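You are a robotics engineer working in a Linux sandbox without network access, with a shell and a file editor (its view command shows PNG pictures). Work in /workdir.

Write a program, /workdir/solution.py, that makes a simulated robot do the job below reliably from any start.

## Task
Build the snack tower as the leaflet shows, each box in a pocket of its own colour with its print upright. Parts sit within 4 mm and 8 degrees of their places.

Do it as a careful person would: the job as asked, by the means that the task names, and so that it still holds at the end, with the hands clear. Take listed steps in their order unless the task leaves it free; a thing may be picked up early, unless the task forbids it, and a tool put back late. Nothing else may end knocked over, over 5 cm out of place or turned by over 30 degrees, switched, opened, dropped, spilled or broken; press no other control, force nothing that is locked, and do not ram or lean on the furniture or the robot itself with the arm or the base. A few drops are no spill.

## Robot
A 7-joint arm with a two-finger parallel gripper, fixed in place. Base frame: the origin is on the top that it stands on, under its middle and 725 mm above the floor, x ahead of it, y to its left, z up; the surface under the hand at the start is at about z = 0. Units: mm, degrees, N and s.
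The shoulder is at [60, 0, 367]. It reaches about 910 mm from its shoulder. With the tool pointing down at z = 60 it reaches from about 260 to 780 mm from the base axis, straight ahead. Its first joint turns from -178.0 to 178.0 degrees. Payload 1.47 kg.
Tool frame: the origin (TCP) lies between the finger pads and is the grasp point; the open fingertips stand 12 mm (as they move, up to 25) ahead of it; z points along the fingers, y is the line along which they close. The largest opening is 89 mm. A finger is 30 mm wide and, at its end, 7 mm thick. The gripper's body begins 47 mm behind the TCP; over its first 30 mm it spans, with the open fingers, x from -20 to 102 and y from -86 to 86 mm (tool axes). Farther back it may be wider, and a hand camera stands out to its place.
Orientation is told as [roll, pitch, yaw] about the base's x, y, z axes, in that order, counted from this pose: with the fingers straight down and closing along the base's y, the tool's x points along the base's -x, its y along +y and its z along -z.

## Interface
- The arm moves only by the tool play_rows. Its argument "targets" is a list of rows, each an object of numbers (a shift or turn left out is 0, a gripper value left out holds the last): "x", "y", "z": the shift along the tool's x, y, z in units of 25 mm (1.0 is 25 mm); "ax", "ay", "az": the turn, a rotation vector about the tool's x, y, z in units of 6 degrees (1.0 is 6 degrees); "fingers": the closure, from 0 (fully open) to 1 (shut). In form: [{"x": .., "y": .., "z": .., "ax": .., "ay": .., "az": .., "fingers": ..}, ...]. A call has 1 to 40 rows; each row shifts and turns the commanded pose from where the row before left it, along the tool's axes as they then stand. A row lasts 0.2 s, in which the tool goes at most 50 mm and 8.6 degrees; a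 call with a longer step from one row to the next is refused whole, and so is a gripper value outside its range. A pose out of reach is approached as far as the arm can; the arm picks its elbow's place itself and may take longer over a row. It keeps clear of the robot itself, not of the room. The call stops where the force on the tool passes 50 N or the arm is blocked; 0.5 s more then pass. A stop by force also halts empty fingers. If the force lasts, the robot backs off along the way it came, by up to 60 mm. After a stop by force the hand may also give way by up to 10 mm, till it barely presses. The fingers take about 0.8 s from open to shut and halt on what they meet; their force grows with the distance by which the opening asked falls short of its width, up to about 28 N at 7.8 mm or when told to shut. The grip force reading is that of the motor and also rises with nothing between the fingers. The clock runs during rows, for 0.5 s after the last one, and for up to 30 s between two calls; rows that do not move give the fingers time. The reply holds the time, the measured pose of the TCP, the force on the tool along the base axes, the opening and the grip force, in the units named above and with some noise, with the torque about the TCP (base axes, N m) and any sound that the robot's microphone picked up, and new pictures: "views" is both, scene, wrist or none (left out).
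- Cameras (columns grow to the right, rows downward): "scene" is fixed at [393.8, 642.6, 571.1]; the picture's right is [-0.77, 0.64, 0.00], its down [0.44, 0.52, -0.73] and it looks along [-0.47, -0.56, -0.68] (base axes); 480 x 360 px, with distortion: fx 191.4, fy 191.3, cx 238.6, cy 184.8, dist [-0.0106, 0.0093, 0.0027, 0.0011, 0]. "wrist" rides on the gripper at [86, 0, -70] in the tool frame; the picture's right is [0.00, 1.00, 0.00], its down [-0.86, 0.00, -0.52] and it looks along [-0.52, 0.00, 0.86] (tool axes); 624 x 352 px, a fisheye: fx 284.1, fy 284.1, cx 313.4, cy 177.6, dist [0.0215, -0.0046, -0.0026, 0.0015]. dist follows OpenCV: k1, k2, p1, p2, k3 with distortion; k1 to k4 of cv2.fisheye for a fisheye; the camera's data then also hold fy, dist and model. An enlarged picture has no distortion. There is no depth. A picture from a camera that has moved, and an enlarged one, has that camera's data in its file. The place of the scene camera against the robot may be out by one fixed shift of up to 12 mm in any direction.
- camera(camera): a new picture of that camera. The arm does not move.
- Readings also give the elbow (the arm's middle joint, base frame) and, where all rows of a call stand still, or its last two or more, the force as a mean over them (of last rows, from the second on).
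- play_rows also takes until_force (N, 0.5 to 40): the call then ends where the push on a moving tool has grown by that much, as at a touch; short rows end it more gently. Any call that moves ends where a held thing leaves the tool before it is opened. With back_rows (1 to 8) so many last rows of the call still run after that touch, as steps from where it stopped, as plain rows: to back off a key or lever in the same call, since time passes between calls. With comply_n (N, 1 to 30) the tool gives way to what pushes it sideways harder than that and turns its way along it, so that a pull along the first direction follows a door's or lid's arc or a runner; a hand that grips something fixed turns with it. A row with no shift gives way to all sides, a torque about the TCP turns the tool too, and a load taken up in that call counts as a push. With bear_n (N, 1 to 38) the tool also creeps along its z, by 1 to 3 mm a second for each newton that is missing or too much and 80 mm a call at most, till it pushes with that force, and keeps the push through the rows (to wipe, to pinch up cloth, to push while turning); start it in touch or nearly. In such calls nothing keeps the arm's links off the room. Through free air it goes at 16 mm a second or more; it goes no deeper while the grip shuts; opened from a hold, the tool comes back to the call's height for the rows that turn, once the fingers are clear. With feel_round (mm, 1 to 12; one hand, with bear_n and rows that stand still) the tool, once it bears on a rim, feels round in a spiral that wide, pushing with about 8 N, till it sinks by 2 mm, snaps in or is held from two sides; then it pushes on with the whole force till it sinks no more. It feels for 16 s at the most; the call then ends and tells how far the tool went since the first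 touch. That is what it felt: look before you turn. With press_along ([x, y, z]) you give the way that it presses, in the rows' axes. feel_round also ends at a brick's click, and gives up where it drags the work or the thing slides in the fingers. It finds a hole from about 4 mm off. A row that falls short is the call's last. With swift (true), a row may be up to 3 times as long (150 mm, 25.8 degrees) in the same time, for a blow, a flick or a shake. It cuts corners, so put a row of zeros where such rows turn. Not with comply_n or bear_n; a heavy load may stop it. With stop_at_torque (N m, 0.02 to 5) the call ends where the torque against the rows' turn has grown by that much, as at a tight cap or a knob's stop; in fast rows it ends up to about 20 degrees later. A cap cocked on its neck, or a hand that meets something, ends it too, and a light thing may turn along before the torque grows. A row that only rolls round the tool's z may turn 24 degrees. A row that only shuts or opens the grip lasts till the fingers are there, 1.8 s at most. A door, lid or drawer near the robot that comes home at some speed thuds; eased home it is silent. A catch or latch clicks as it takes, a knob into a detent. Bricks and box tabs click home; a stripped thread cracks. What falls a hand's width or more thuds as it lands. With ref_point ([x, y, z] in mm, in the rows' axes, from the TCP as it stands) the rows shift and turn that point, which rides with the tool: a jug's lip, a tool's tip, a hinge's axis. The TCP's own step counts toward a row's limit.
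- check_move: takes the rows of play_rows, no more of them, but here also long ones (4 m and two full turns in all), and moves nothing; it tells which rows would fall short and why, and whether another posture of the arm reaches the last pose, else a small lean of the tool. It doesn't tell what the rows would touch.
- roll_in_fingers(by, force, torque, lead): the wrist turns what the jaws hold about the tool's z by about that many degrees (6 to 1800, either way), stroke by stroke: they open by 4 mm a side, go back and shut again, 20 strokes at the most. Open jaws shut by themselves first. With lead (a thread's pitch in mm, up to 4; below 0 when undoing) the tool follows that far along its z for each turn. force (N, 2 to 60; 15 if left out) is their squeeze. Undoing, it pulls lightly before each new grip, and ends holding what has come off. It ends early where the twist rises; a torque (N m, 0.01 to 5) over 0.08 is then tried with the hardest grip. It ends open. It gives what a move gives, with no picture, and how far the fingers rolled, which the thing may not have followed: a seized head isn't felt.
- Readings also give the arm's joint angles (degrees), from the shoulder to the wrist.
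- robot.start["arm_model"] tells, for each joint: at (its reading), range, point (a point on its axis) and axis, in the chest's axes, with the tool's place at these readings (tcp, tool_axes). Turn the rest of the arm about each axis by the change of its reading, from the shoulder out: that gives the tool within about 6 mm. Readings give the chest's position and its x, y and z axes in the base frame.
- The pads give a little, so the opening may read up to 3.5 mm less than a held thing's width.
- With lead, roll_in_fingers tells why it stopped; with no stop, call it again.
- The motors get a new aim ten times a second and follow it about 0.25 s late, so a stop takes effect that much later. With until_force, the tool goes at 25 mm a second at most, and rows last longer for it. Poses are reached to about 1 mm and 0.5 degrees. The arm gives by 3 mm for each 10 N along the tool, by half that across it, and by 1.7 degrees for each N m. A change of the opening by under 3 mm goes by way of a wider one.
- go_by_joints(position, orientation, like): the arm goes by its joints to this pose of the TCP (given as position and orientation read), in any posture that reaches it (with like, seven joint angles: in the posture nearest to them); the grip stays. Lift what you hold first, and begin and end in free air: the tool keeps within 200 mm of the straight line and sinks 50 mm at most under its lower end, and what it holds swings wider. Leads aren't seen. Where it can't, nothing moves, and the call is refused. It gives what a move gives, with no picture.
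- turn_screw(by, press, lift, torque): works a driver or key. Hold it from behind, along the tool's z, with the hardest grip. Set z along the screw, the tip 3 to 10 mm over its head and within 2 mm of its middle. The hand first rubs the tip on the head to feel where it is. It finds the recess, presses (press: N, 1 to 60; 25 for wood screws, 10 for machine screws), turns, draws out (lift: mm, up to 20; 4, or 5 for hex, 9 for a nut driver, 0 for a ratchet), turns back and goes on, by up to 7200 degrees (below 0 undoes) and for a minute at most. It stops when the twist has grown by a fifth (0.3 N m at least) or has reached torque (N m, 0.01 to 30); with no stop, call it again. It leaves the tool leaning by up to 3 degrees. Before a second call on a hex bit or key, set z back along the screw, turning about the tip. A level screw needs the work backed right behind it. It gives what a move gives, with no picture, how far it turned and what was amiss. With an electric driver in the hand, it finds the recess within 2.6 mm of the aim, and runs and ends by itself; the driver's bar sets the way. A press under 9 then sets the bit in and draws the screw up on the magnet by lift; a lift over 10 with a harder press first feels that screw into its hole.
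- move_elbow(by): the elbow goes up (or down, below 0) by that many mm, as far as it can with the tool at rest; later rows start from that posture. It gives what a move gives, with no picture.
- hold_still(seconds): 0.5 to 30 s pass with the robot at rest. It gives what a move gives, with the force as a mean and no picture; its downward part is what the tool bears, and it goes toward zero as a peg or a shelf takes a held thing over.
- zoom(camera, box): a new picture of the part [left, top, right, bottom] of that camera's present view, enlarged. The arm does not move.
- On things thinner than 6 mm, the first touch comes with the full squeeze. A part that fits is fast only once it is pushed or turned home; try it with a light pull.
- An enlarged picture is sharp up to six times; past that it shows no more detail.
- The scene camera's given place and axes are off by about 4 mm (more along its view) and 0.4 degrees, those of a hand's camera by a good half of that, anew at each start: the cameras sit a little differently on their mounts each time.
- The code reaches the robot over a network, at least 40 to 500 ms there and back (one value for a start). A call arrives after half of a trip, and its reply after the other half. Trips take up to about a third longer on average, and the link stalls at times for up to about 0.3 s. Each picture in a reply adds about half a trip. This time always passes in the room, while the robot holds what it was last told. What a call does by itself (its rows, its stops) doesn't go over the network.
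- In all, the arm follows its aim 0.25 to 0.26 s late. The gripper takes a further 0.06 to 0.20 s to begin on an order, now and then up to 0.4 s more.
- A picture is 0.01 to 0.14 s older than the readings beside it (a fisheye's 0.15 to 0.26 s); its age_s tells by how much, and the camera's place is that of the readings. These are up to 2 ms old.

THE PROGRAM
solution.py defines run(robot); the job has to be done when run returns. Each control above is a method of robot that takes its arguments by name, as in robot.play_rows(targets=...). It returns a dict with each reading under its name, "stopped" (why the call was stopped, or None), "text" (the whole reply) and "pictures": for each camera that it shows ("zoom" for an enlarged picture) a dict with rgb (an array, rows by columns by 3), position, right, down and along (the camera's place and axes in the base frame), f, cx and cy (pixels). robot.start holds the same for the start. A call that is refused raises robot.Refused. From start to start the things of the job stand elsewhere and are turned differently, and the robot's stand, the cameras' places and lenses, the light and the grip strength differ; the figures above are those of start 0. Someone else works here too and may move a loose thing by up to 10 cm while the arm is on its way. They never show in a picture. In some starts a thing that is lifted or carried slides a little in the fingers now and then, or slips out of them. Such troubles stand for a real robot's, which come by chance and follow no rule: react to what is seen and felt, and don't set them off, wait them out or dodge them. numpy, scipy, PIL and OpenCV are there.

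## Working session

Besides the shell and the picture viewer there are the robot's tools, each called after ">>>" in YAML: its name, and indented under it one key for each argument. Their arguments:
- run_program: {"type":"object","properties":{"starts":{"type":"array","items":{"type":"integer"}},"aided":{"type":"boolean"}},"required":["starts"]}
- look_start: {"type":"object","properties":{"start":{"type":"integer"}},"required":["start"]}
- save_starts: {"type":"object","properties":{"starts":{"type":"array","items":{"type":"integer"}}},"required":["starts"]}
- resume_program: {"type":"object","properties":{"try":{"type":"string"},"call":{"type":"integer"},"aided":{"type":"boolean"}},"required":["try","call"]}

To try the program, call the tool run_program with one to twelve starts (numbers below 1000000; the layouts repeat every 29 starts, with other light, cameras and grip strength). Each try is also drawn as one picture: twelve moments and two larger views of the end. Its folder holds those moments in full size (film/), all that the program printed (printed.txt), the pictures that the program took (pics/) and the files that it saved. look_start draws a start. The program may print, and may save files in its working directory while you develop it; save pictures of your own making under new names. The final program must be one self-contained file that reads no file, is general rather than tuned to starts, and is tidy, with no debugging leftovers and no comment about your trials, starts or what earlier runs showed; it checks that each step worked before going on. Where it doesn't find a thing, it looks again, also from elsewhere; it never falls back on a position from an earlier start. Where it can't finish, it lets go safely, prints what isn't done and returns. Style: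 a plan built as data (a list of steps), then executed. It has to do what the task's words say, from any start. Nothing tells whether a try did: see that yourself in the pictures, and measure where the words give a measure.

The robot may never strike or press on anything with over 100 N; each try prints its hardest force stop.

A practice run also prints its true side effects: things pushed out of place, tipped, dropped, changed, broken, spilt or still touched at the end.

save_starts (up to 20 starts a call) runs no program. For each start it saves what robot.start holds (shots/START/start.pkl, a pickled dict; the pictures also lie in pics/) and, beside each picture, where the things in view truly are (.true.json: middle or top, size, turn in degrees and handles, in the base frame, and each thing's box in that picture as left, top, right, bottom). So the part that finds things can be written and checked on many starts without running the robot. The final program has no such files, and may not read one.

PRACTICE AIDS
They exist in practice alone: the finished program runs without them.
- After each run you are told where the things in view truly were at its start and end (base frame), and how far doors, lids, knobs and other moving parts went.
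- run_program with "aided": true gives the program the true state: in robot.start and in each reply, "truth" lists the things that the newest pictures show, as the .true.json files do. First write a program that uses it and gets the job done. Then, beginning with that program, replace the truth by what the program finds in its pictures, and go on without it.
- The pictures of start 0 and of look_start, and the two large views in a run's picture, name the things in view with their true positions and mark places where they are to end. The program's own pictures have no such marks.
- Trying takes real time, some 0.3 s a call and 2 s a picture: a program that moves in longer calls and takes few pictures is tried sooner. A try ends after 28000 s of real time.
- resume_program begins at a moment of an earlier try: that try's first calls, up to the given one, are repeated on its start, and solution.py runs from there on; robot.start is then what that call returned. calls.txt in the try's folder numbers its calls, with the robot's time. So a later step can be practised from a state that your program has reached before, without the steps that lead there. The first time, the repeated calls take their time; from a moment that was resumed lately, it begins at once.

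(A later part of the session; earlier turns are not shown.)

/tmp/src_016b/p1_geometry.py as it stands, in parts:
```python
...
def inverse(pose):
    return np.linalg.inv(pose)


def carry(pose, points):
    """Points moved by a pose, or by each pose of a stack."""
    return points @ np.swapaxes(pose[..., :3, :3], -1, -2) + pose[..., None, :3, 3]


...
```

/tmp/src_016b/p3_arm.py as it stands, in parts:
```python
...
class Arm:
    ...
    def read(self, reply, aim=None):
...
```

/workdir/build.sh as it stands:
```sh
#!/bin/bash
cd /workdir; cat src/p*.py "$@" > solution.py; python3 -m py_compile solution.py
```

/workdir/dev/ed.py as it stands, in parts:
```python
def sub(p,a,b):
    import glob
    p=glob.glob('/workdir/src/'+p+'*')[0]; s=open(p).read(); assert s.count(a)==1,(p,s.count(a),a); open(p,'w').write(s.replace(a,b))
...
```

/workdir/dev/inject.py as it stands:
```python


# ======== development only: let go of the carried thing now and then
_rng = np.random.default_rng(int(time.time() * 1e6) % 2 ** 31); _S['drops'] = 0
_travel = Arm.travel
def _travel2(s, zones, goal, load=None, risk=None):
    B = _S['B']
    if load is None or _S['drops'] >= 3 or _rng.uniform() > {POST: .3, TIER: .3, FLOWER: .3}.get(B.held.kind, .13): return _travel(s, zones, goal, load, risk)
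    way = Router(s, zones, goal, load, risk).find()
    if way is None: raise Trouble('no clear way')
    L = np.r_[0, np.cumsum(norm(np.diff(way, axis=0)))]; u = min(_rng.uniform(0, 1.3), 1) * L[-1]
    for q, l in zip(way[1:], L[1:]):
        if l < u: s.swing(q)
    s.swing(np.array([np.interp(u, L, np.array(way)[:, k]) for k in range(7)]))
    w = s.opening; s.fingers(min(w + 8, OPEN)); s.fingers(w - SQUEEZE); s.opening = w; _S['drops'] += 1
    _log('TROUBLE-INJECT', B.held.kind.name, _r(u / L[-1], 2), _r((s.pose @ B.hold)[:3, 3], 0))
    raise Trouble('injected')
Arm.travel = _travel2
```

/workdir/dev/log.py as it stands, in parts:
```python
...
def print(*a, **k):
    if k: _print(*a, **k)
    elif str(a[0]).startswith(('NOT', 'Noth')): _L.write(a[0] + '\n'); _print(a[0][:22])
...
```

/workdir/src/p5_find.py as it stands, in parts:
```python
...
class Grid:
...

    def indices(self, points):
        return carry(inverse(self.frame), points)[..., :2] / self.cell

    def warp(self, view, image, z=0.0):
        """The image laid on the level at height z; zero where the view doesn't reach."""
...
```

```bash
cd /workdir && cat src/p9*.py
```

```text
# ---------------------------------------------------------------- the job

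# seats: where the parts go, in the frame of their carrier; depth: how far they slide in.
Step = namedtuple("Step", "text kind carrier seats depth")

PLAN = [
    Step("centre post into the base", POST, BASE, [shift(z=BASE_FLOOR)], 18),
    Step("red boxes into the red pockets", RED_BOX, BASE, [at @ shift(z=BASE_FLOOR) for at in BASE_POCKETS[0::2]], 22),
    Step("blue boxes into the blue pockets", BLUE_BOX, BASE, [at @ shift(z=BASE_FLOOR) for at in BASE_POCKETS[1::2]], 22),
    Step("upper tier onto the post", TIER, POST, [shift(z=SHOULDER)], 16),
    Step("green boxes into the green pockets", GREEN_BOX, TIER, [at @ shift(z=TIER_FLOOR) for at in TIER_POCKETS], 16),
    Step("flower into the tier's hub", FLOWER, TIER, [shift(z=STEM_SEAT)], 58 - STEM_SEAT),
]

SURVEY = [(-130, 480), (170, 480), (130, 160), (130, -160), (170, -480), (-130, -480), (-150, -130)]     # table's frame
SQUEEZE = 12.0         # the fingers are told to close this much further than a thing is wide
PROBES = [point for point in lattice(*[steps(-2.4, 2.4, 1.2)] * 2) if 0 < norm(point) < 3]     # round a seat's middle
MISHAPS = 10           # in one step, before it is given up


class Builder:
    def __init__(self, robot):
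        self.arm = Arm(robot)
        self.eyes = Eyes(self.arm)
        self.world = self.planner = self.base = None
        self.held = None          # the thing in the fingers,
        self.hold = None          # its pose in the tool's frame,
        self.held_width = None    # and its width there
        self.taken_at = None      # the tool's pose when it took that thing
        self.spurned = []         # grasps that have come to nothing since a part last went in

    # ------------------------------------------------------------ keeping the picture of the table true

    def airspace(self):
        """The zones that the arm keeps clear of on its way: what is known, and all the room that missing things might take."""
        zones, missing = [self.world.obstacles(self.held)], self.world.missing()
        if missing:
            zones.append([block(HAND, *2 * TABLE_HALF, 0, 290 if LEAFLET in missing else 112, self.world.table)])
        return zones

    def view_of(self, target, distance, cost_of=FROM_ABOVE, span=None, through=()):
        """A list with one picture of the target, or none if the camera can't get there."""
        screens = self.world.solids(*through) + STAND + COLUMN if through else STAND + COLUMN
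        if not self.eyes.go_to_see(target, self.airspace(), distance, cost_of, screens):
            return []
        return [self.eyes.shoot(target, span) if span else self.eyes.shoot()]

    def find_the_table(self):
        self.arm.fingers(OPEN)
        self.arm.line(shift(z=max(0, 390 - self.arm.pose[2, 3])) @ self.arm.pose)
        unknown = [block(HAND, 4000, 4000, -100, 290), cylinder(HAND, 3000, 0, 1500, shift(60), bore=900)]
        views, table = [], None
        for bearings, out, slant in (((-75, -15, 45, 100), 400, 0), ((-110, -60, -10, 40, 90), 700, 36)):
            for bearing in sorted(bearings, key=lambda b: -b * np.sign(self.arm.q[0])):
                if self.eyes.go_to_see((shift(60) @ turn("z", bearing) @ shift(out))[:3, 3], [unknown], 540, looking(-way_up(bearing, -slant))):
                    views.append(self.eyes.shoot())
            table, lead = find_table(views) if views else (None, 0)
            if lead > 0.12:
                break
        if table is None:
            raise Trouble("the table can't be seen")
        self.world = World(table)
        self.planner = Planner(self.arm, self.world)
        self.eyes.lens.gains = white_balance(views, self.world.table)
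        return views

    def survey(self, bearing=None):
        """Pictures of the whole table, from above or leaning toward a bearing."""
        price = FROM_ABOVE if bearing is None else looking(-way_up(bearing, 30))
        return [view for x, y in SURVEY for view in self.view_of((self.world.table @ shift(x, y))[:3, 3], 480, price)]

    def calibrate(self, views):
        """Finds how the camera sits on the hand, from views all round the base."""
        base, close = self.base, []
        for bearing, slant, roll in ((0, 0, 0), (90, 36, 90), (180, 45, 180), (270, 36, 270)):
            price = looking(-way_up(yaw_of(self.world.table) + bearing, slant), turn("z", roll)[:3, 0])
            close += self.view_of(base.middle, 290, price, 130)
        for reach in (8, 4, 2):
            fit(base, views + close, self.world.scenery(base), reach=reach, lens=self.eyes.lens)
        leaflet = self.world.all_of(LEAFLET)[0]
        fit(leaflet, views + close, self.world.scenery(leaflet), reach=10)
        return close

    def get_to_know_the_table(self):
        views = self.find_the_table()
        for bearing in (None, 0, 180):
            views += self.survey(bearing)
            for kind in (LEAFLET, BASE):
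                if kind in self.world.missing():
                    self.world.discover(kind, views)
            if not {LEAFLET, BASE} & set(self.world.missing()):
                self.base = self.world.all_of(BASE)[0]
                self.world.discover_all(views + self.calibrate(views))
                if self.world.missing():
                    self.world.discover_all(views[-len(SURVEY):] + self.survey(yaw_of(self.world.table) + 180))
                return
        raise Trouble("the base or the leaflet can't be found")

    def views_round(self, target, distance, slant, span=None):
        """Pictures of the target from three sides, which differ from one time to the next."""
        first = yaw_of(self.world.table) + 180 + self.arm.random.uniform(-25, 25)
        self.arm.fingers(OPEN)
        return [view for bearing in (-110, 0, 110)
                for view in self.view_of(target, distance, looking(-way_up(first + bearing, slant)), span)]

    def tower_views(self):
        return self.views_round(self.base.middle + 70 * UP, 340, 50, 160)

    def take_stock(self, views, **where):
        """Follows the tower, drops what the views show to be gone, and looks for all that is missing."""
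        world = self.world
        if not views:
            raise Trouble("the camera can't get to where it would see")
        if world.follow_tower(views) is False:
            views = views + self.tower_views()
            if world.follow_tower(views) is False:
                world.find_again(self.base, views)
        for thing in [thing for step in PLAN[::-1] for thing in world.all_of(step.kind)]:
            if sum(world.is_gone(thing, view) for view in views) >= min(2, len(views)):
                world.forget(thing)
        for heights in ((4,), (4, 35, 95)):
            for step in PLAN:
                self.find_seated(step, views)
            world.discover_all(views, heights=heights, **where)

    def find_seated(self, step, views):
        """Notes missing parts that turn out to sit in the step's seats."""
        for seat in self.free_seats(step):
            if step.kind in self.world.missing():
                search = Search(step.kind, views, self.world.scenery())
                sighting = max((search.judge(seat @ turn("z", yaw), trust(2, 3)) for yaw in (0, 30)[:1 + (step.kind is FLOWER)]),
                               key=lambda s: s.share)
                if sighting.share > 0.68 and sighting.purity > -0.6 and self.sits(sighting.thing, seat):
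                    self.note_seated(sighting.thing, seat, self.world.all_of(step.carrier)[0])
                    self.world.things.append(sighting.thing)

    def search_from(self, point):
        """Looks for missing parts round a point, then on the tower, then all over the table."""
        point = point * (1, 1, 0)
        views = self.views_round(point, 400, 30)
        self.take_stock(views, frame=shift(*point), half=(260, 260))
        if self.world.lacks_parts():
            self.take_stock(views + self.tower_views())
        if self.world.lacks_parts():
            self.take_stock(self.survey())

    def search_everywhere(self, kind):
        """Looks over the table, each time from elsewhere, till a missing thing of this kind is found."""
        self.arm.fingers(OPEN)
        views, before = [], len(self.world.all_of(kind))
        for bearing in (None, 0, 120, 240):
            views = views[-len(SURVEY):] + self.survey(bearing)
            self.take_stock(views)
            if len(self.world.all_of(kind)) > before or kind not in self.world.missing():
                return
        raise Trouble(f"a {kind.name} can't be found")

    def lost(self, thing, why):
        place = thing.middle
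        self.world.forget(thing)
        return Missing(f"the {thing.kind.name} {why}", place)

    def confirm(self, thing, view):
        """Brings the thing's pose up to date, if the view shows it."""
        found = self.world.track(thing, [view])
        if found is False or (found is None and self.world.is_gone(thing, view)):
            raise self.lost(thing, "isn't where it was")

    def examine(self, thing):
        """Looks closely at a loose thing, to know just how it lies and which end is up."""
        last_way = None
        for _ in range(3):
            def price(ways, _):
                cost = 1.5 * np.arccos(-ways[:, 2])
                if thing.kind in BOXES:
                    cost += 8 * np.maximum(0.55 - np.abs(ways @ thing.pose[:3, 1]), 0)
                return cost if last_way is None else cost + 12 * np.maximum(ways @ last_way - 0.8, 0)
            views = self.view_of(thing.middle, 240, price, thing.kind.half.max() + 45, through=[thing])
            if not views:
                break
            if not self.world.study(thing, views[0]):
                raise self.lost(thing, "isn't where it was")
            side = self.world.print_side(thing) if thing.kind in BOXES else 1
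            if side < 0:
                thing.pose = end_for_end(thing.kind, thing.pose)
            if abs(side) > 0.06 and (last_way is not None or tilt_of(thing.pose) < 1):
                return
            last_way = views[0].pose[:3, 2]

    # ------------------------------------------------------------ seats

    def free_seats(self, step):
        taken = [thing.pose[:3, 3] for thing in self.world.all_of(step.kind) if thing.carrier]
        seats = [carrier.pose @ seat for carrier in self.world.all_of(step.carrier) for seat in step.seats
                 if carrier.carrier or carrier.kind is BASE]
        return [seat for seat in seats if all(norm(seat[:3, 3] - place) > 15 for place in taken)]

    @staticmethod
    def sits(thing, seat):
        centre = shift(z=thing.kind.half[2])
        twin = nearest_twin(thing.kind, seat, thing.pose)
        if thing.kind is FLOWER:
            return norm(thing.middle - (seat @ centre)[:3, 3]) < 4 and tilt_of(thing.pose) < 7
        return within(thing.pose @ centre, twin @ centre, 3.5, 7)

    @staticmethod
    def note_seated(thing, seat, carrier):
        """The thing stands level in its seat, a little toward where it was seen."""
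        aside = (thing.middle - seat[:3, 3])[:2] / 2
        thing.pose, thing.carrier, thing.leans = shift(*aside) @ nearest_twin(thing.kind, seat, thing.pose), carrier, False

    def seat_goals(self, step, thing):
        """The free seats that no stray thing lies across."""
        strays = [solid for other in self.world.things if other is not thing and not other.carrier
                  and other.kind is not BASE for solid in other.solids]
        seats = [seat for seat in self.free_seats(step)
                 if clearance(strays, carry(seat, hull_of(step.kind))[None], np.zeros(1))[0] > 1]
        return [(twin, 0) for seat in seats for twin in twins(step.kind, seat)]

    # ------------------------------------------------------------ handling

    def go(self, goal, why, **options):
        self.arm.line(goal, **options)
        if self.arm.reply["stopped"] or not within(self.arm.pose, goal, 8, 4):
            raise Trouble(f"{why}: {self.arm.reply['stopped'] or 'the arm fell short'}")

    def take(self, thing, move):
        arm, planned = self.arm, thing.pose @ move.entry
        arm.fingers(move.opening)
        arm.travel(self.airspace(), move.to_take)
        self.confirm(thing, self.eyes.shoot())
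        goal, away = thing.pose @ move.entry, arm.aim
        if not within(goal, planned, 5, 10) or hand_gaps(self.world.obstacles(thing), goal[None], arm.opening)[0] < TIGHT / 2:
            thing.views = []
            raise Trouble(f"the {thing.kind.name} has shifted")
        arm.settle(goal @ shift(z=-apart(goal, arm.pose)[0]))
        if not arm.line(goal @ inverse(arm.pose) @ arm.aim, pitch=5, until_force=5):
            arm.line(away)
            raise self.lost(thing, "was touched too early")
        arm.settle(goal)
        arm.fingers(move.width - SQUEEZE)
        if not -6 < arm.width - move.width < 4:
            arm.fingers(max(gape(arm.width), move.opening))
            arm.line(away)
            raise self.lost(thing, "wasn't gripped well")
        self.held, self.hold, self.held_width = thing, inverse(arm.pose) @ goal @ inverse(move.grasp), move.width
        self.taken_at, arm.opening, thing.views, thing.carrier = arm.pose, move.width, [], None
        self.lift()

    def load(self):
        return carry(self.hold, hull_of(self.held.kind))

    def lift(self):
        up = self.planner.way_off(self.arm.q, self.world.obstacles(self.held), self.held_width, self.load())
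        rise = 40 * UP if up is None else self.arm.chain.forward(up[None])[0][0, :3, 3] - self.arm.pose[:3, 3]
        self.go(shift(*rise) @ self.arm.aim, "lifting", pitch=15)
        self.check_grip()

    def carry_to(self, posture):
        self.arm.travel(self.airspace(), posture, self.load(), self.world.risk)

    def check_grip(self):
        """Notes where the held thing is now, or that it has left the fingers."""
        thing = self.held
        thing.pose = self.arm.pose @ self.hold
        if self.arm.width < self.held_width - SQUEEZE + 2:
            self.held = None
            raise self.lost(thing, "slipped out")

    def measure_hold(self, view):
        """Finds how the thing lies in the fingers: about as it did, slid down, or swung round in them."""
        self.check_grip()
        thing, scenery = self.held, self.world.scenery(self.held)

        def match(pose, prior):
            trial = Thing(thing.kind, pose)
            share, count = fit(trial, [view], scenery, prior, reach=5)
            return share, share * count / (count + 8), trial.pose

        def best(first, others, lead):
            better = [other for other in others if min(other[0] - first[0], other[1] - first[1]) > lead]
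            return max(better, key=lambda found: found[1] - 0.01 * sum(apart(found[2], thing.pose)), default=first)

        ups = np.array([UP, self.arm.pose[:3, :3] @ self.taken_at[2, :3]])     # it may have slid against either
        spread = np.linalg.inv(trust((1.2, 0.7, 1.2), (1.5, 1.2 + 2 * norm(ups[0] - ups[1]), 2), self.arm.pose))
        firmly, loosely = np.linalg.inv(spread + block_diag(8 * ups.T @ ups, 0, 0, 0)), trust((4, 0.7, 4), (3, 6, 3), self.arm.pose)
        found = best(match(thing.pose, firmly), [match(shift(*-mm * up) @ thing.pose, firmly)
                                                 for up in ups[:1 + (ups[0] @ ups[1] < 0.95)] for mm in range(7, 43, 7)], 0.04)
        if found[0] < 0.75:
            swung = [shift(z=-slide) @ self.arm.pose @ shift(z=10) @ turn("y", swing) @ turn("x", tip) @ shift(z=-10) @ self.hold
                     for slide, swing, tip in product((0, 8, 16), (0, -12, 12, -24, 24), (0, -9, 9))]
            found = best(found, [match(pose, loosely) for pose in swung], 0.2)
        if found[0] < 0.35:
            raise Trouble(f"the {thing.kind.name} can't be made out in the fingers")
        thing.pose, self.hold = found[2], inverse(self.arm.pose) @ found[2]

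    def carrier_pose(self, step, view):
        """Follows the tower as a whole, and returns just where the view shows the step's carrier."""
        carrier = self.world.all_of(step.carrier)[0]
        found = self.world.follow_tower([view], trust((2, 2, 0.05), (0.05, 0.05, 2)))
        trial = Thing(carrier.kind, carrier.pose)
        share, count = fit(trial, [view], self.world.scenery(carrier), trust((0.8, 0.8, 0.05), (0.05, 0.05, 0.7)), reach=2.5)
        if (found is False and share < 0.7) or (share < 0.3 and count > 40):
            raise Trouble("the tower isn't as it was")
        return trial.pose

    def hold_over(self, goal_in, height):
        """Brings the held thing over its goal, which goal_in finds in a view; returns the tool's pose that would set it there."""
        for _ in range(3):
            view = self.eyes.shoot()
            self.measure_hold(view)
            tool = goal_in(view) @ inverse(self.hold)
            if hand_gaps(self.world.obstacles(self.held), tool[None], self.held_width + SPARE / 2)[0] < -1:
                raise Trouble("the hand has no room, as the part lies in it")
            rise = self.arm.pose[2, 3] - tool[2, 3]
            level = shift(z=max(rise, height)) @ tool
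            settled = rise < height + 12 and within(level, self.arm.pose, 3, 2.5)
            for pose in (level, shift(z=height + 6) @ tool) if rise > height + 12 else (shift(z=height) @ tool,):
                self.go(pose, "lining up", pitch=10, until_force=5)
            if settled:
                break
        self.arm.settle(shift(z=height) @ tool)
        return tool

    def lower(self, tool, force=3):
        """Lowers the held thing gently till it touches; returns how far short of that pose of the tool it stopped."""
        self.arm.line(shift(z=tool[2, 3] - self.arm.pose[2, 3] - 22) @ self.arm.aim, pitch=2, until_force=force)
        self.check_grip()
        return self.arm.pose[2, 3] - tool[2, 3]

    def push_home(self, tool, depth, probes):
        """Lowers the held thing into a seat of this depth; tells whether it is down.

        Where it meets the rim, it is raised and tried a little aside, first toward where the rim pushes it.
        """
        axes = (tool @ self.hold)[:3, :2]
        untried, aside = [axes @ point for point in PROBES], np.zeros(3)
        short = self.lower(tool)
        for _ in range(probes):
            if short <= depth - 7:
                break
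            lead = aside / 2 + np.clip(self.arm.reply["force"], -1.5, 1.5) * (1, 1, 0)
            aside = untried.pop(np.argmin(norm(untried - lead)))
            over = shift(*aside + (short + 3) * UP) @ tool
            self.go(shift(z=3) @ self.arm.aim, "raising")
            self.arm.line(over)
            self.arm.settle(over)
            short = self.lower(tool)
        if 1.5 < short <= depth - 7:
            short = self.lower(tool, 10)
        return short < 6

    def let_go(self):
        arm, thing = self.arm, self.held
        thing.pose, self.held = arm.pose @ self.hold, None
        arm.fingers(gape(self.held_width))
        back = self.planner.way_out(arm.q, -arm.pose[:3, 2], 50, self.world.obstacles(thing), arm.opening, left=thing.solids)
        distance = 60 if back is None else apart(arm.chain.forward(back[None])[0][0], arm.pose)[0]
        self.go(arm.aim @ shift(z=-distance), "drawing back", pitch=12)

    def insert(self, step, goal):
        """Puts the held thing into its seat, and looks whether it sits there."""
        thing, carrier = self.held, self.world.all_of(step.carrier)[0]
        seat = inverse(carrier.pose) @ goal
        for probes in (5, 10, len(PROBES)):
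            tool = self.hold_over(lambda view: self.carrier_pose(step, view) @ seat, step.depth + 5)
            if self.push_home(tool, step.depth, probes):
                break
            self.go(shift(z=step.depth + 10 + tool[2, 3] - self.arm.pose[2, 3]) @ self.arm.aim, "backing out", pitch=10)
        else:
            raise Trouble(f"the {thing.kind.name} doesn't go in")
        self.let_go()
        self.note_seated(thing, carrier.pose @ seat, carrier)
        view = self.eyes.shoot()
        goal = self.carrier_pose(step, view) @ seat
        if self.world.track(thing, [view], trust((1.5, 1.5, 1), 2)) is False or not self.sits(thing, goal):
            raise self.lost(thing, "doesn't seem to sit right")
        self.note_seated(thing, carrier.pose @ seat, carrier)

    def set_down(self, goal):
        thing = self.held
        self.lower(self.hold_over(lambda view: goal, 8))
        self.let_go()
        thing.pose, thing.leans = self.world.laid_down(thing), False

    def put_away(self):
        """Frees the hand: sets what it holds on a free place, or else lowers it where it is."""
        thing = self.held
        try:
            self.lift()
            grasp = Grasps(*[inverse(self.hold)[None], np.array([self.held_width])] * 2, np.zeros(1))
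            goals = sum(self.planner.asides(thing), [])
            move = self.planner.cheapest(thing, grasp, goals, widely=True) if goals else None
            if move:
                self.carry_to(move.to_set)
                self.set_down(move.goal)
        except Missing:
            raise
        except Trouble as trouble:
            print(f"  {trouble}")
        if self.held:
            self.check_grip()
            self.arm.line(shift(z=-lowest(thing.solids) - 3) @ self.arm.aim, pitch=4, until_force=3)
            self.let_go()
            raise self.lost(thing, "had to be let go")

    # ------------------------------------------------------------ the steps

    def next_part(self, step):
        """A stray thing that lies on the tower, else the step's loose part that is easiest to get at.

        If that part has failed more than once, a neighbour that may be in its way comes first.
        """
        loose = [thing for thing in self.world.things if thing.kind in GRIPS and not thing.carrier]

        def neighbour(thing):
            gaps = [(clearance(other.solids, thing.middle[None, None], np.zeros(1), 100)[0], other) for other in loose if other is not thing]
            return min(gaps, key=lambda pair: pair[0], default=(100, None))

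        on_tower = [thing for thing in loose if norm((thing.middle - self.base.middle)[:2]) < 95]
        parts = on_tower or [thing for thing in loose if thing.kind is step.kind]
        part = min(parts, key=lambda thing: (thing.failures, tilt_of(thing.pose) > 20, -neighbour(thing)[0]), default=None)
        if part and part.failures > 1:
            gap, other = neighbour(part)
            if gap < 80 and other.failures < part.failures - 1:
                return other
        return part

    def move(self, thing, step=None):
        """Puts the thing into a seat of the step if that can be done, else where it is better placed."""
        thing.failures += 1
        self.examine(thing)
        seats = self.seat_goals(step, thing) if step else []
        move = self.planner.transfer(thing, [seats] + self.planner.asides(thing), self.spurned)
        if move is None:
            raise Trouble(f"the {thing.kind.name} can't be taken")
        self.spurned.append(move.entry)
        self.take(thing, move)
        self.carry_to(move.to_set)
        if any(move.goal is seat for seat, _ in seats):
            self.insert(step, move.goal)
            self.spurned = []
        else:
            self.set_down(move.goal)
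            thing.failures = 0
            self.spurned.pop()

    def advance(self, step):
        """Gets one move further with the step."""
        thing = self.next_part(step)
        if thing is None:
            return self.search_everywhere(step.kind)
        self.move(thing, step if thing.kind is step.kind else None)
        if not self.unfinished():
            self.look_over_tower()

    def attempt(self, action, *details):
        """Does the action; after trouble, gets the hand free and the picture of the table true again."""
        try:
            action(*details)
        except (Trouble, self.arm.robot.Refused) as trouble:
            self.recover(trouble)

    def recover(self, trouble):
        for _ in range(3):
            print(f"  {trouble}")
            try:
                if self.held:
                    self.put_away()
                if isinstance(trouble, Missing):
                    self.search_from(trouble.place)
                else:
                    self.look_over_tower()
                return
            except Trouble as further:
                trouble = further

    def look_over_tower(self):
        """Parts that have left their seats count as loose again."""
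        self.take_stock(self.tower_views())

    def unfinished(self):
        return [step for step in PLAN if sum(bool(thing.carrier) for thing in self.world.all_of(step.kind)) < len(step.seats)]

    def build(self):
        """Works on the first unfinished step till none is left or one has failed too often."""
        turns_left = {step.text: 2 * len(step.seats) + MISHAPS for step in PLAN}
        while self.unfinished():
            step = self.unfinished()[0]
            turns_left[step.text] -= 1
            if turns_left[step.text] < 0:
                return
            self.attempt(self.advance, step)


class Missing(Trouble):
    """A thing isn't where it should be."""

    def __init__(self, text, place):
        super().__init__(text)
        self.place = place


def run(robot):
    builder = Builder(robot)
    try:
        builder.get_to_know_the_table()
    except Trouble as trouble:
        print(f"Nothing is built: {trouble}.")
        return
    builder.build()
    for step in PLAN:
        print(("NOT DONE: " if any(step is left for left in builder.unfinished()) else "done: ") + step.text)
```

```bash
cd /workdir && cat dev/all.py dev/lib.py dev/smoke.py dev/s.sh; ls /tmp/src_016b; grep -h discover runs/016_start30/log.txt | head -24
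```

```text
# full discovery regression on recorded surveys
src=open('/workdir/dev/pd.py').read().split("if __name__")[0]; exec(src)
for name in sys.argv[1:]:
    run='runs/'+name; n=int(re.search(r'v(\d+)\] lens',open(run+'/log.txt',errors='ignore').read())[1]); st=load_p(run,n+1).state
    lens=Lens(); lens.gains=st['gains']; V=[load_p(run,k,lens) for k in range(1,n+1)]; W=World(st['table']); t=time.time()
    W.discover(LEAFLET,V[:-4]); b=W.discover(BASE,V[:-4])
    for reach in (8,4,2): fit(b,V,W.scenery(b),reach=reach,lens=lens)
    L=W.all_of(LEAFLET)[0]; fit(L,V,W.scenery(L),reach=10); W.discover_all(V); L0=world_from(st).all_of(LEAFLET)[0]
    T={(x['name'],tuple(x['centre'])):x for v in V for x in v.truth or []}
    print(name,'lens',np.round(apart(lens.error,st['error']),2),'leaflet',np.round(apart(L.pose,L0.pose),1),[k.name for k in W.missing()],compare(W.things,list(T.values())),f'{time.time()-t:.0f}s',flush=True)
import glob,json,os,sys,pickle,time
for _f in sorted(glob.glob('/workdir/src/p*.py')): exec(compile(open(_f).read(),_f,'exec'))
KINDS={k.name:k for k in (RED_BOX,BLUE_BOX,GREEN_BOX,BASE,POST,TIER,FLOWER)}
def loadpic(f):
    f=os.path.splitext(f)[0]; j=json.load(open(f+'.json')); j['rgb']=cv2.imread(f+'.png')[...,::-1].copy(); return j
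def loadview(f,lens,opening=OPEN):
    v=View(loadpic(f),lens); v.hand=placed(finger_solids(opening)+PALM[:1],v.reported@inverse(MOUNT)); v.name=f; return v
def truth(s):
    T={}
    for c in ('scene','wrist'):
        for t in json.load(open(f'/workdir/shots/{s%29}/pics/000_{c}.true.json'))['things']: T[(t['name'],tuple(t['centre']))]=t
    return list(T.values())
def true_thing(t):
    k=KINDS[t['name']]; c=t['centre']
    return Thing(k,shift(c[0],c[1],c[2]-k.half[2])@turn('z',t['yaw']))
def draw(v,things,others=(),scale=1,gain=1.3,im=None,all_edges=False):
    if im is None: im=cv2.resize(np.clip(v.raw[...,::-1]*gain,0,255).astype(np.uint8),None,fx=scale,fy=scale,interpolation=cv2.INTER_CUBIC)
    for th in things:
        oth=[s for o in things if o is not th for s in o.solids]+list(others)
        pitch=float(max(1,4*norm(th.middle-v.eye)/v.f/scale))
        P=np.vstack([edges_of(s,v.eye,pitch)[0] for s in th.solids]) if all_edges else carry(th.pose,contour_of(th,v,oth,pitch).points)
        uv,d=v.project(P)
        for u in ((uv[(d>5)&v.shows(uv,0)]+.5)*scale-.5): cv2.circle(im,(int(round(u[0])),int(round(u[1]))),1 if all_edges else 0,(255,0,255) if all_edges else (0,255,255),-1)
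    return im
def sheet(ims,cols,path='/tmp/m.png',size=None):
    if size: ims=[cv2.resize(i,(size,int(size*i.shape[0]/i.shape[1])),interpolation=cv2.INTER_AREA) for i in ims]
    h=max(i.shape[0] for i in ims); w=max(i.shape[1] for i in ims); M=np.zeros((-(-len(ims)//cols)*h,cols*w,3),np.uint8)
    for k,i in enumerate(ims): M[k//cols*h:k//cols*h+i.shape[0],k%cols*w:k%cols*w+i.shape[1]]=i
    cv2.imwrite(path,M)
np.set_printoptions(precision=2,suppress=True,linewidth=170)
def load_data(path):
    D=pickle.load(open(path,'rb')); lens=Lens(); out={'table':D['table'],'lens':lens}
    for k in D:
        if not isinstance(D[k],list): continue
        out[k]=[]
        for p in D[k]:
            p=dict(p); p['rgb']=cv2.imdecode(p['rgb'],1); v=View(p,lens)
            v.hand=placed(finger_solids(p.get('width',OPEN))+PALM[:1],v.reported@inverse(MOUNT)); v.truth=p.get('truth'); v.tool=p.get('tool'); out[k].append(v)
    return out
def show(v,gain=1.3,scale=1): return draw(v,[],gain=gain,scale=scale)
def compare(things,T,verbose=False):
    """errors of found things against truth list"""
    out=[]
    for t in T:
        if t['name'] not in KINDS: continue
        c=np.array(t['centre']); same=[th for th in things if th.kind.name==t['name']]
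        if not same: out.append(f"MISSING {t['name']} {c}"); continue
        th=min(same,key=lambda th:norm(th.middle-c)); d=norm(th.middle-c); tl=float(tilt_of(th.pose)); tl=min(tl,180-tl) if th.kind in BOXES else tl
        per=360/th.kind.fold; dy=(yaw_of(th.pose)-t['yaw']+per/2)%per-per/2 if t['tilt']<10 else 0
        if verbose or d>4 or abs(tl-t['tilt'])>4 or abs(dy)>6: out.append(f"{t['name']} {c} d={th.middle-c} tilt {tl:.0f}/{t['tilt']} dyaw {dy:.1f}")
    return out
KINDS.update({k.name:k for k in FIXTURES}); ALLKINDS=dict(KINDS)
for k in FIXTURES: del KINDS[k.name]
def world_from(st):
    W=World(st['table']); W.things=[Thing(ALLKINDS[n],p) for n,p,*_ in st['things']]
    for th,(n,p,l,c) in zip(W.things,st['things']): th.leans=l; th.carrier=None if c is None else W.things[c]
    return W
def load_p(run,n,lens=None):
    p=pickle.load(open(f'{run}/p{n:03d}.pkl','rb')); p['rgb']=cv2.imdecode(p['rgb'],1); st=p['state']
    if lens is None:
        lens=Lens()
        if st: lens.gains,lens.error=st['gains'],st['error']
    v=View(p,lens); v.hand=placed(finger_solids(p['width'])+PALM[:1],v.reported@inverse(MOUNT)); v.state=st; v.truth=p['truth']; v.tool=p['tool']; return v
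class FakeRobot:
    def __init__(s,n): s.start=pickle.load(open(f'/workdir/shots/{n%29}/start.pkl','rb'))

_bs=World.best_sighting
def _bs2(s,*a): s.last=_bs(s,*a); return s.last
World.best_sighting=_bs2
exec(open('/workdir/dev/lib.py').read())
def first_full(run):
    for n in range(12,90):
        st=pickle.load(open(f'{run}/p{n:03d}.pkl','rb'))['state']
        if st and len(st["things"])>=19: return st
for a in sys.argv[1:]:
    run=glob.glob('/workdir/runs/*'+a)[-1]; st=first_full(run); B=Builder(FakeRobot(int(run.split('start')[1])))
    B.world=W=world_from(st); B.base=W.all_of(BASE)[0]; B.planner=P=Planner(B.arm,W); t0=t=time.time(); H=[]; out=[]; zs=[]; rt=[]; hops=[]
    for k in range(30):
        if not B.unfinished(): break
        step=B.unfinished()[0]; early=bool(H); th=H.pop(0) if H else B.next_part(step); t=time.time()
        if th is None: out.append('missing '+step.text); break
        seats=[] if early else B.seat_goals(step,th)
        m=P.transfer(th,[seats]+P.asides(th))
        if m is None:
            out.append(f'NONE {th.kind.name} {th.middle.round()}'); th.failures+=1
            if th.failures>2: break
            continue
        direct=any(m.goal is s for s,_ in seats); skew=not np.allclose(m.entry,m.grasp)
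        if m.cost>5 or time.time()-t>4: out.append(f"{th.kind.name[:3]} t{tilt_of(th.pose):.0f} c{m.cost:.0f} w{m.width:.0f} {180 - tilt_of(th.pose @ m.grasp):.0f}/{180 - tilt_of(m.goal @ m.grasp):.0f}{'' if direct else ' ASIDE'}{' SKEW'*skew}"+(f" {time.time()-t:.0f}s" if time.time()-t>4 else ''))
        if os.environ.get('ROUTE'):
            A=B.arm; S=W.obstacles(th); load=carry(inverse(m.grasp),hull_of(th.kind)); A.q=P.way_off(A.chain.solve((th.pose@m.grasp)[None],m.to_take[None])[0][0],S,m.width,load); A.opening=m.width; t=time.time()
            way=None if A.q is None else Router(A,[S],m.to_set,load,W.risk).find(); rt.append(time.time()-t)
            if way is None: out.append('NOWAY')
            else: zs.append(carry(A.chain.forward(np.vstack([np.linspace(a_,b_,12) for a_,b_ in zip(way,way[1:])]))[0],load.mean(0)[None])[:,0,2].max()); hops.append(len(way)-1)
        th.pose=m.goal
        if direct: th.carrier=W.all_of(step.carrier)[0]
    print(a[4:],f'{time.time()-t0:.0f}s',' | '.join(out),*(['\n    z',np.round(zs).astype(int),'hops',np.mean(hops).round(1),'t',np.round([np.mean(rt),max(rt)],1)] if zs else []),flush=True)
#!/bin/bash
# summary of a batch: s.sh 011
for d in /workdir/runs/$1_start*; do echo "== ${d##*/} $(tail -1 $d/log.txt)"; grep -a 'TROUBLE\|FINAL\|NOT DONE\|Noth\|Error\|STOP\|FAIL\|PLAN none\|NOWAY\|FIND_AG' $d/log.txt | grep -v 'STOP.*left the tool\|discover.*FAIL' | sed 's/; the commanded.*//; s/TROUBLE the/T/' | cut -c1-${2:-230} | awk '{k=$0; sub(/^\[[^]]*\]/,"",k); if (c[k]++<2) print}' | head -${3:-14}; done
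p1_geometry.py
p2_things.py
p3_arm.py
p4_vision.py
p5_find.py
p6_world.py
p7_eyes.py
p8_plan.py
p9_build.py
[39s v11] discover leaflet leafle[592.0, -319.0, 132.0]t0 [0.62, 476382.69, 0.83] 1.8s
[39s v11] discover tower base tower [272.0, -347.0, 19.0]t0 [0.66, 37178.79, 0.57] 2.3s
[57s v15] discover upper tier upper [429.0, -749.0, 37.0]t1L [0.74, 21063.5, 0.5] 2.5s
[57s v15] discover wafer board wafer [286.0, -24.0, 10.0]t0 [0.84, 352785.8, 0.84] 4.6s
[57s v15] discover mint board mint b[313.0, -651.0, 10.0]t0 [0.9, 292009.49, 0.92] 3.2s
[57s v15] discover red wafer box red wa[236.0, -109.0, 48.0]t0 [0.92, 10844.33, 0.82] 5.2s
[57s v15] discover red wafer box red wa[405.0, -101.0, 48.0]t0 [0.85, 5300.99, 0.85] 5.0s
[57s v15] discover red wafer box red wa[533.0, -69.0, 40.0]t0 [0.95, 7145.2, 0.89] 4.5s
[57s v15] discover red wafer box red wa[171.0, -210.0, 9.0]t90 [0.88, 15474.96, 0.77] 5.1s
[57s v15] discover blue wafer box blue w[594.0, 48.0, 40.0]t0 [0.91, 9622.6, 0.9] 4.4s
[57s v15] discover blue wafer box blue w[568.0, 146.0, 40.0]t0 [0.93, 8658.5, 0.88] 4.3s
[57s v15] discover blue wafer box blue w[377.0, 198.0, 40.0]t0 [0.96, 7816.92, 0.87] 4.3s
[57s v15] discover blue wafer box blue w[255.0, 34.0, 48.0]t0 [0.93, 5104.79, 0.7] 4.4s
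[57s v15] discover green mint box green [455.0, -351.0, 28.0]t0 [0.96, 5787.14, 0.97] 4.2s
[57s v15] discover green mint box green [146.0, -540.0, 18.0]t90 [0.77, 6271.1, 0.77] 3.8s
[57s v15] discover green mint box green [412.0, -554.0, 36.0]t0 [0.87, 4138.6, 0.65] 3.8s
[57s v15] discover green mint box green [343.0, -589.0, 36.0]t0 [0.92, 4115.72, 0.66] 3.7s
[57s v15] discover flower topper flower[113.0, -554.0, 35.0]t0 [0.79, 7175.83, 0.67] 5.1s
[57s v15] discover centre post centre[353.0, -70.0, 58.0]t0 [0.76, 21653.19, 0.99] 6.7s
[162s v25] discover red wafer box red wa[443.0, -253.0, 40.0]t0 [0.91, 3911.57, 0.81] 1.1s
[386s v51] discover blue wafer box blue w[352.0, -228.0, 9.0]t90 [0.84, 5305.65, 0.83] 1.2s
[908s v111] discover flower topper flower[91.0, -553.0, 15.0]t70 [0.65, 3892.41, 0.71] 1.5s
```

```bash
cd /workdir && (OMP_NUM_THREADS=1 timeout 500 python3 dev/smoke.py 014_start5 016_start41 > /tmp/a.txt 2>&1 &) ; OMP_NUM_THREADS=1 timeout 500 python3 dev/smoke.py 016_start33 2>&1 | tail; sleep 20; cat /tmp/a.txt; python3 -m pyflakes --version; cat src/p*.py > /tmp/final.py; python3 -m pyflakes /tmp/final.py
```

```text
start33 15s blu t90 c10 w40 30/60 ASIDE 7s
start5 10s red t90 c7 w40 15/75 | red t90 c6 w40 30/60 | blu t0 c7 w40 15/15 ASIDE
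python3.13: No module named pyflakes
python3.13: No module named pyflakes
```

```bash
cd /workdir && cat /tmp/a.txt; cat > dev/names.py <<'E'
# undefined / unused global names
import ast,sys,builtins,re
src=open(sys.argv[1]).read(); ns={}; exec(compile(src,'x','exec'),ns)
import dis,types
def codes(c):
    yield c
    for k in c.co_consts:
        if isinstance(k,types.CodeType): yield from codes(k)
top=compile(src,'x','exec'); used=set(); attrs=set()
for c in codes(top):
    for i in dis.get_instructions(c):
        if i.opname in('LOAD_GLOBAL','LOAD_NAME'): used.add(i.argval)
        if i.opname in('LOAD_ATTR','LOAD_METHOD'): attrs.add(i.argval)
print('undefined',[u for u in used if u not in ns and not hasattr(builtins,u)])
print('unused',[n for n in ns if n not in used and not n.startswith('__')])
for n,v in ns.items():
    if isinstance(v,type) and v.__module__=='builtins' or isinstance(v,type) and v.__module__ is None or (isinstance(v,type) and re.search(r'^class '+n,src,re.M)):
        u=[m for m in vars(v) if not m.startswith('_') and m not in attrs]
        if u: print('unused in',n,u)
for m in set(re.findall(r'self\.(?:world|arm|planner|eyes)\.(\w+)\(',src))|set(re.findall(r'self\.(\w+)\(',src))|set(re.findall(r'\b(?:world|arm|search)\.(\w+)\(',src)):
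    if not re.search(r'def '+m+r'\(',src): print('no method',m)
E
python3 dev/names.py /tmp/final.py; ./build.sh dev/log.py dev/inject.py; cp -r src /tmp/src_017
```

```text
start5 10s red t90 c7 w40 15/75 | red t90 c6 w40 30/60 | blu t0 c7 w40 15/15 ASIDE
undefined []
unused ['run']
unused in Grid ['indices']
```

```bash
cd /workdir && cat dev/ed.py; sleep 15; cat /tmp/a.txt; python3 - <<'E'
exec(open('/workdir/dev/ed.py').read())
sub('p5','''    def indices(self, points):
        return carry(inverse(self.frame), points)[..., :2] / self.cell

''','')
E
grep -n "\.indices\|grid.points" src/*.py; ./build.sh dev/log.py dev/inject.py
```

```text
def sub(p,a,b):
    import glob
    p=glob.glob('/workdir/src/'+p+'*')[0]; s=open(p).read(); assert s.count(a)==1,(p,s.count(a),a); open(p,'w').write(s.replace(a,b))
def between_(p,a,b,new):
    import glob
    p=glob.glob('/workdir/src/'+p+'*')[0]; s=open(p).read(); assert s.count(a)==1,(p,s.count(a),a); i=s.index(a); j=s.index(b,i) if b else len(s); open(p,'w').write(s[:i]+new+s[j:])
start5 10s red t90 c7 w40 15/75 | red t90 c6 w40 30/60 | blu t0 c7 w40 15/15 ASIDE
start41 37s red t90 c16 w40 0/0 ASIDE 8s | red t90 c7 w40 30/60 | red t90 c18 w40 15/15 ASIDE 7s | red t90 c11 w40 30/60 ASIDE 6s | gre t90 c6 w36 45/45 | gre t90 c11 w36 45/45 ASIDE 7s
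src/p5_find.py:158:        flat = grid.points(lattice(*map(np.arange, grid.shape)))[:, :2].reshape(grid.shape + (2,))
```

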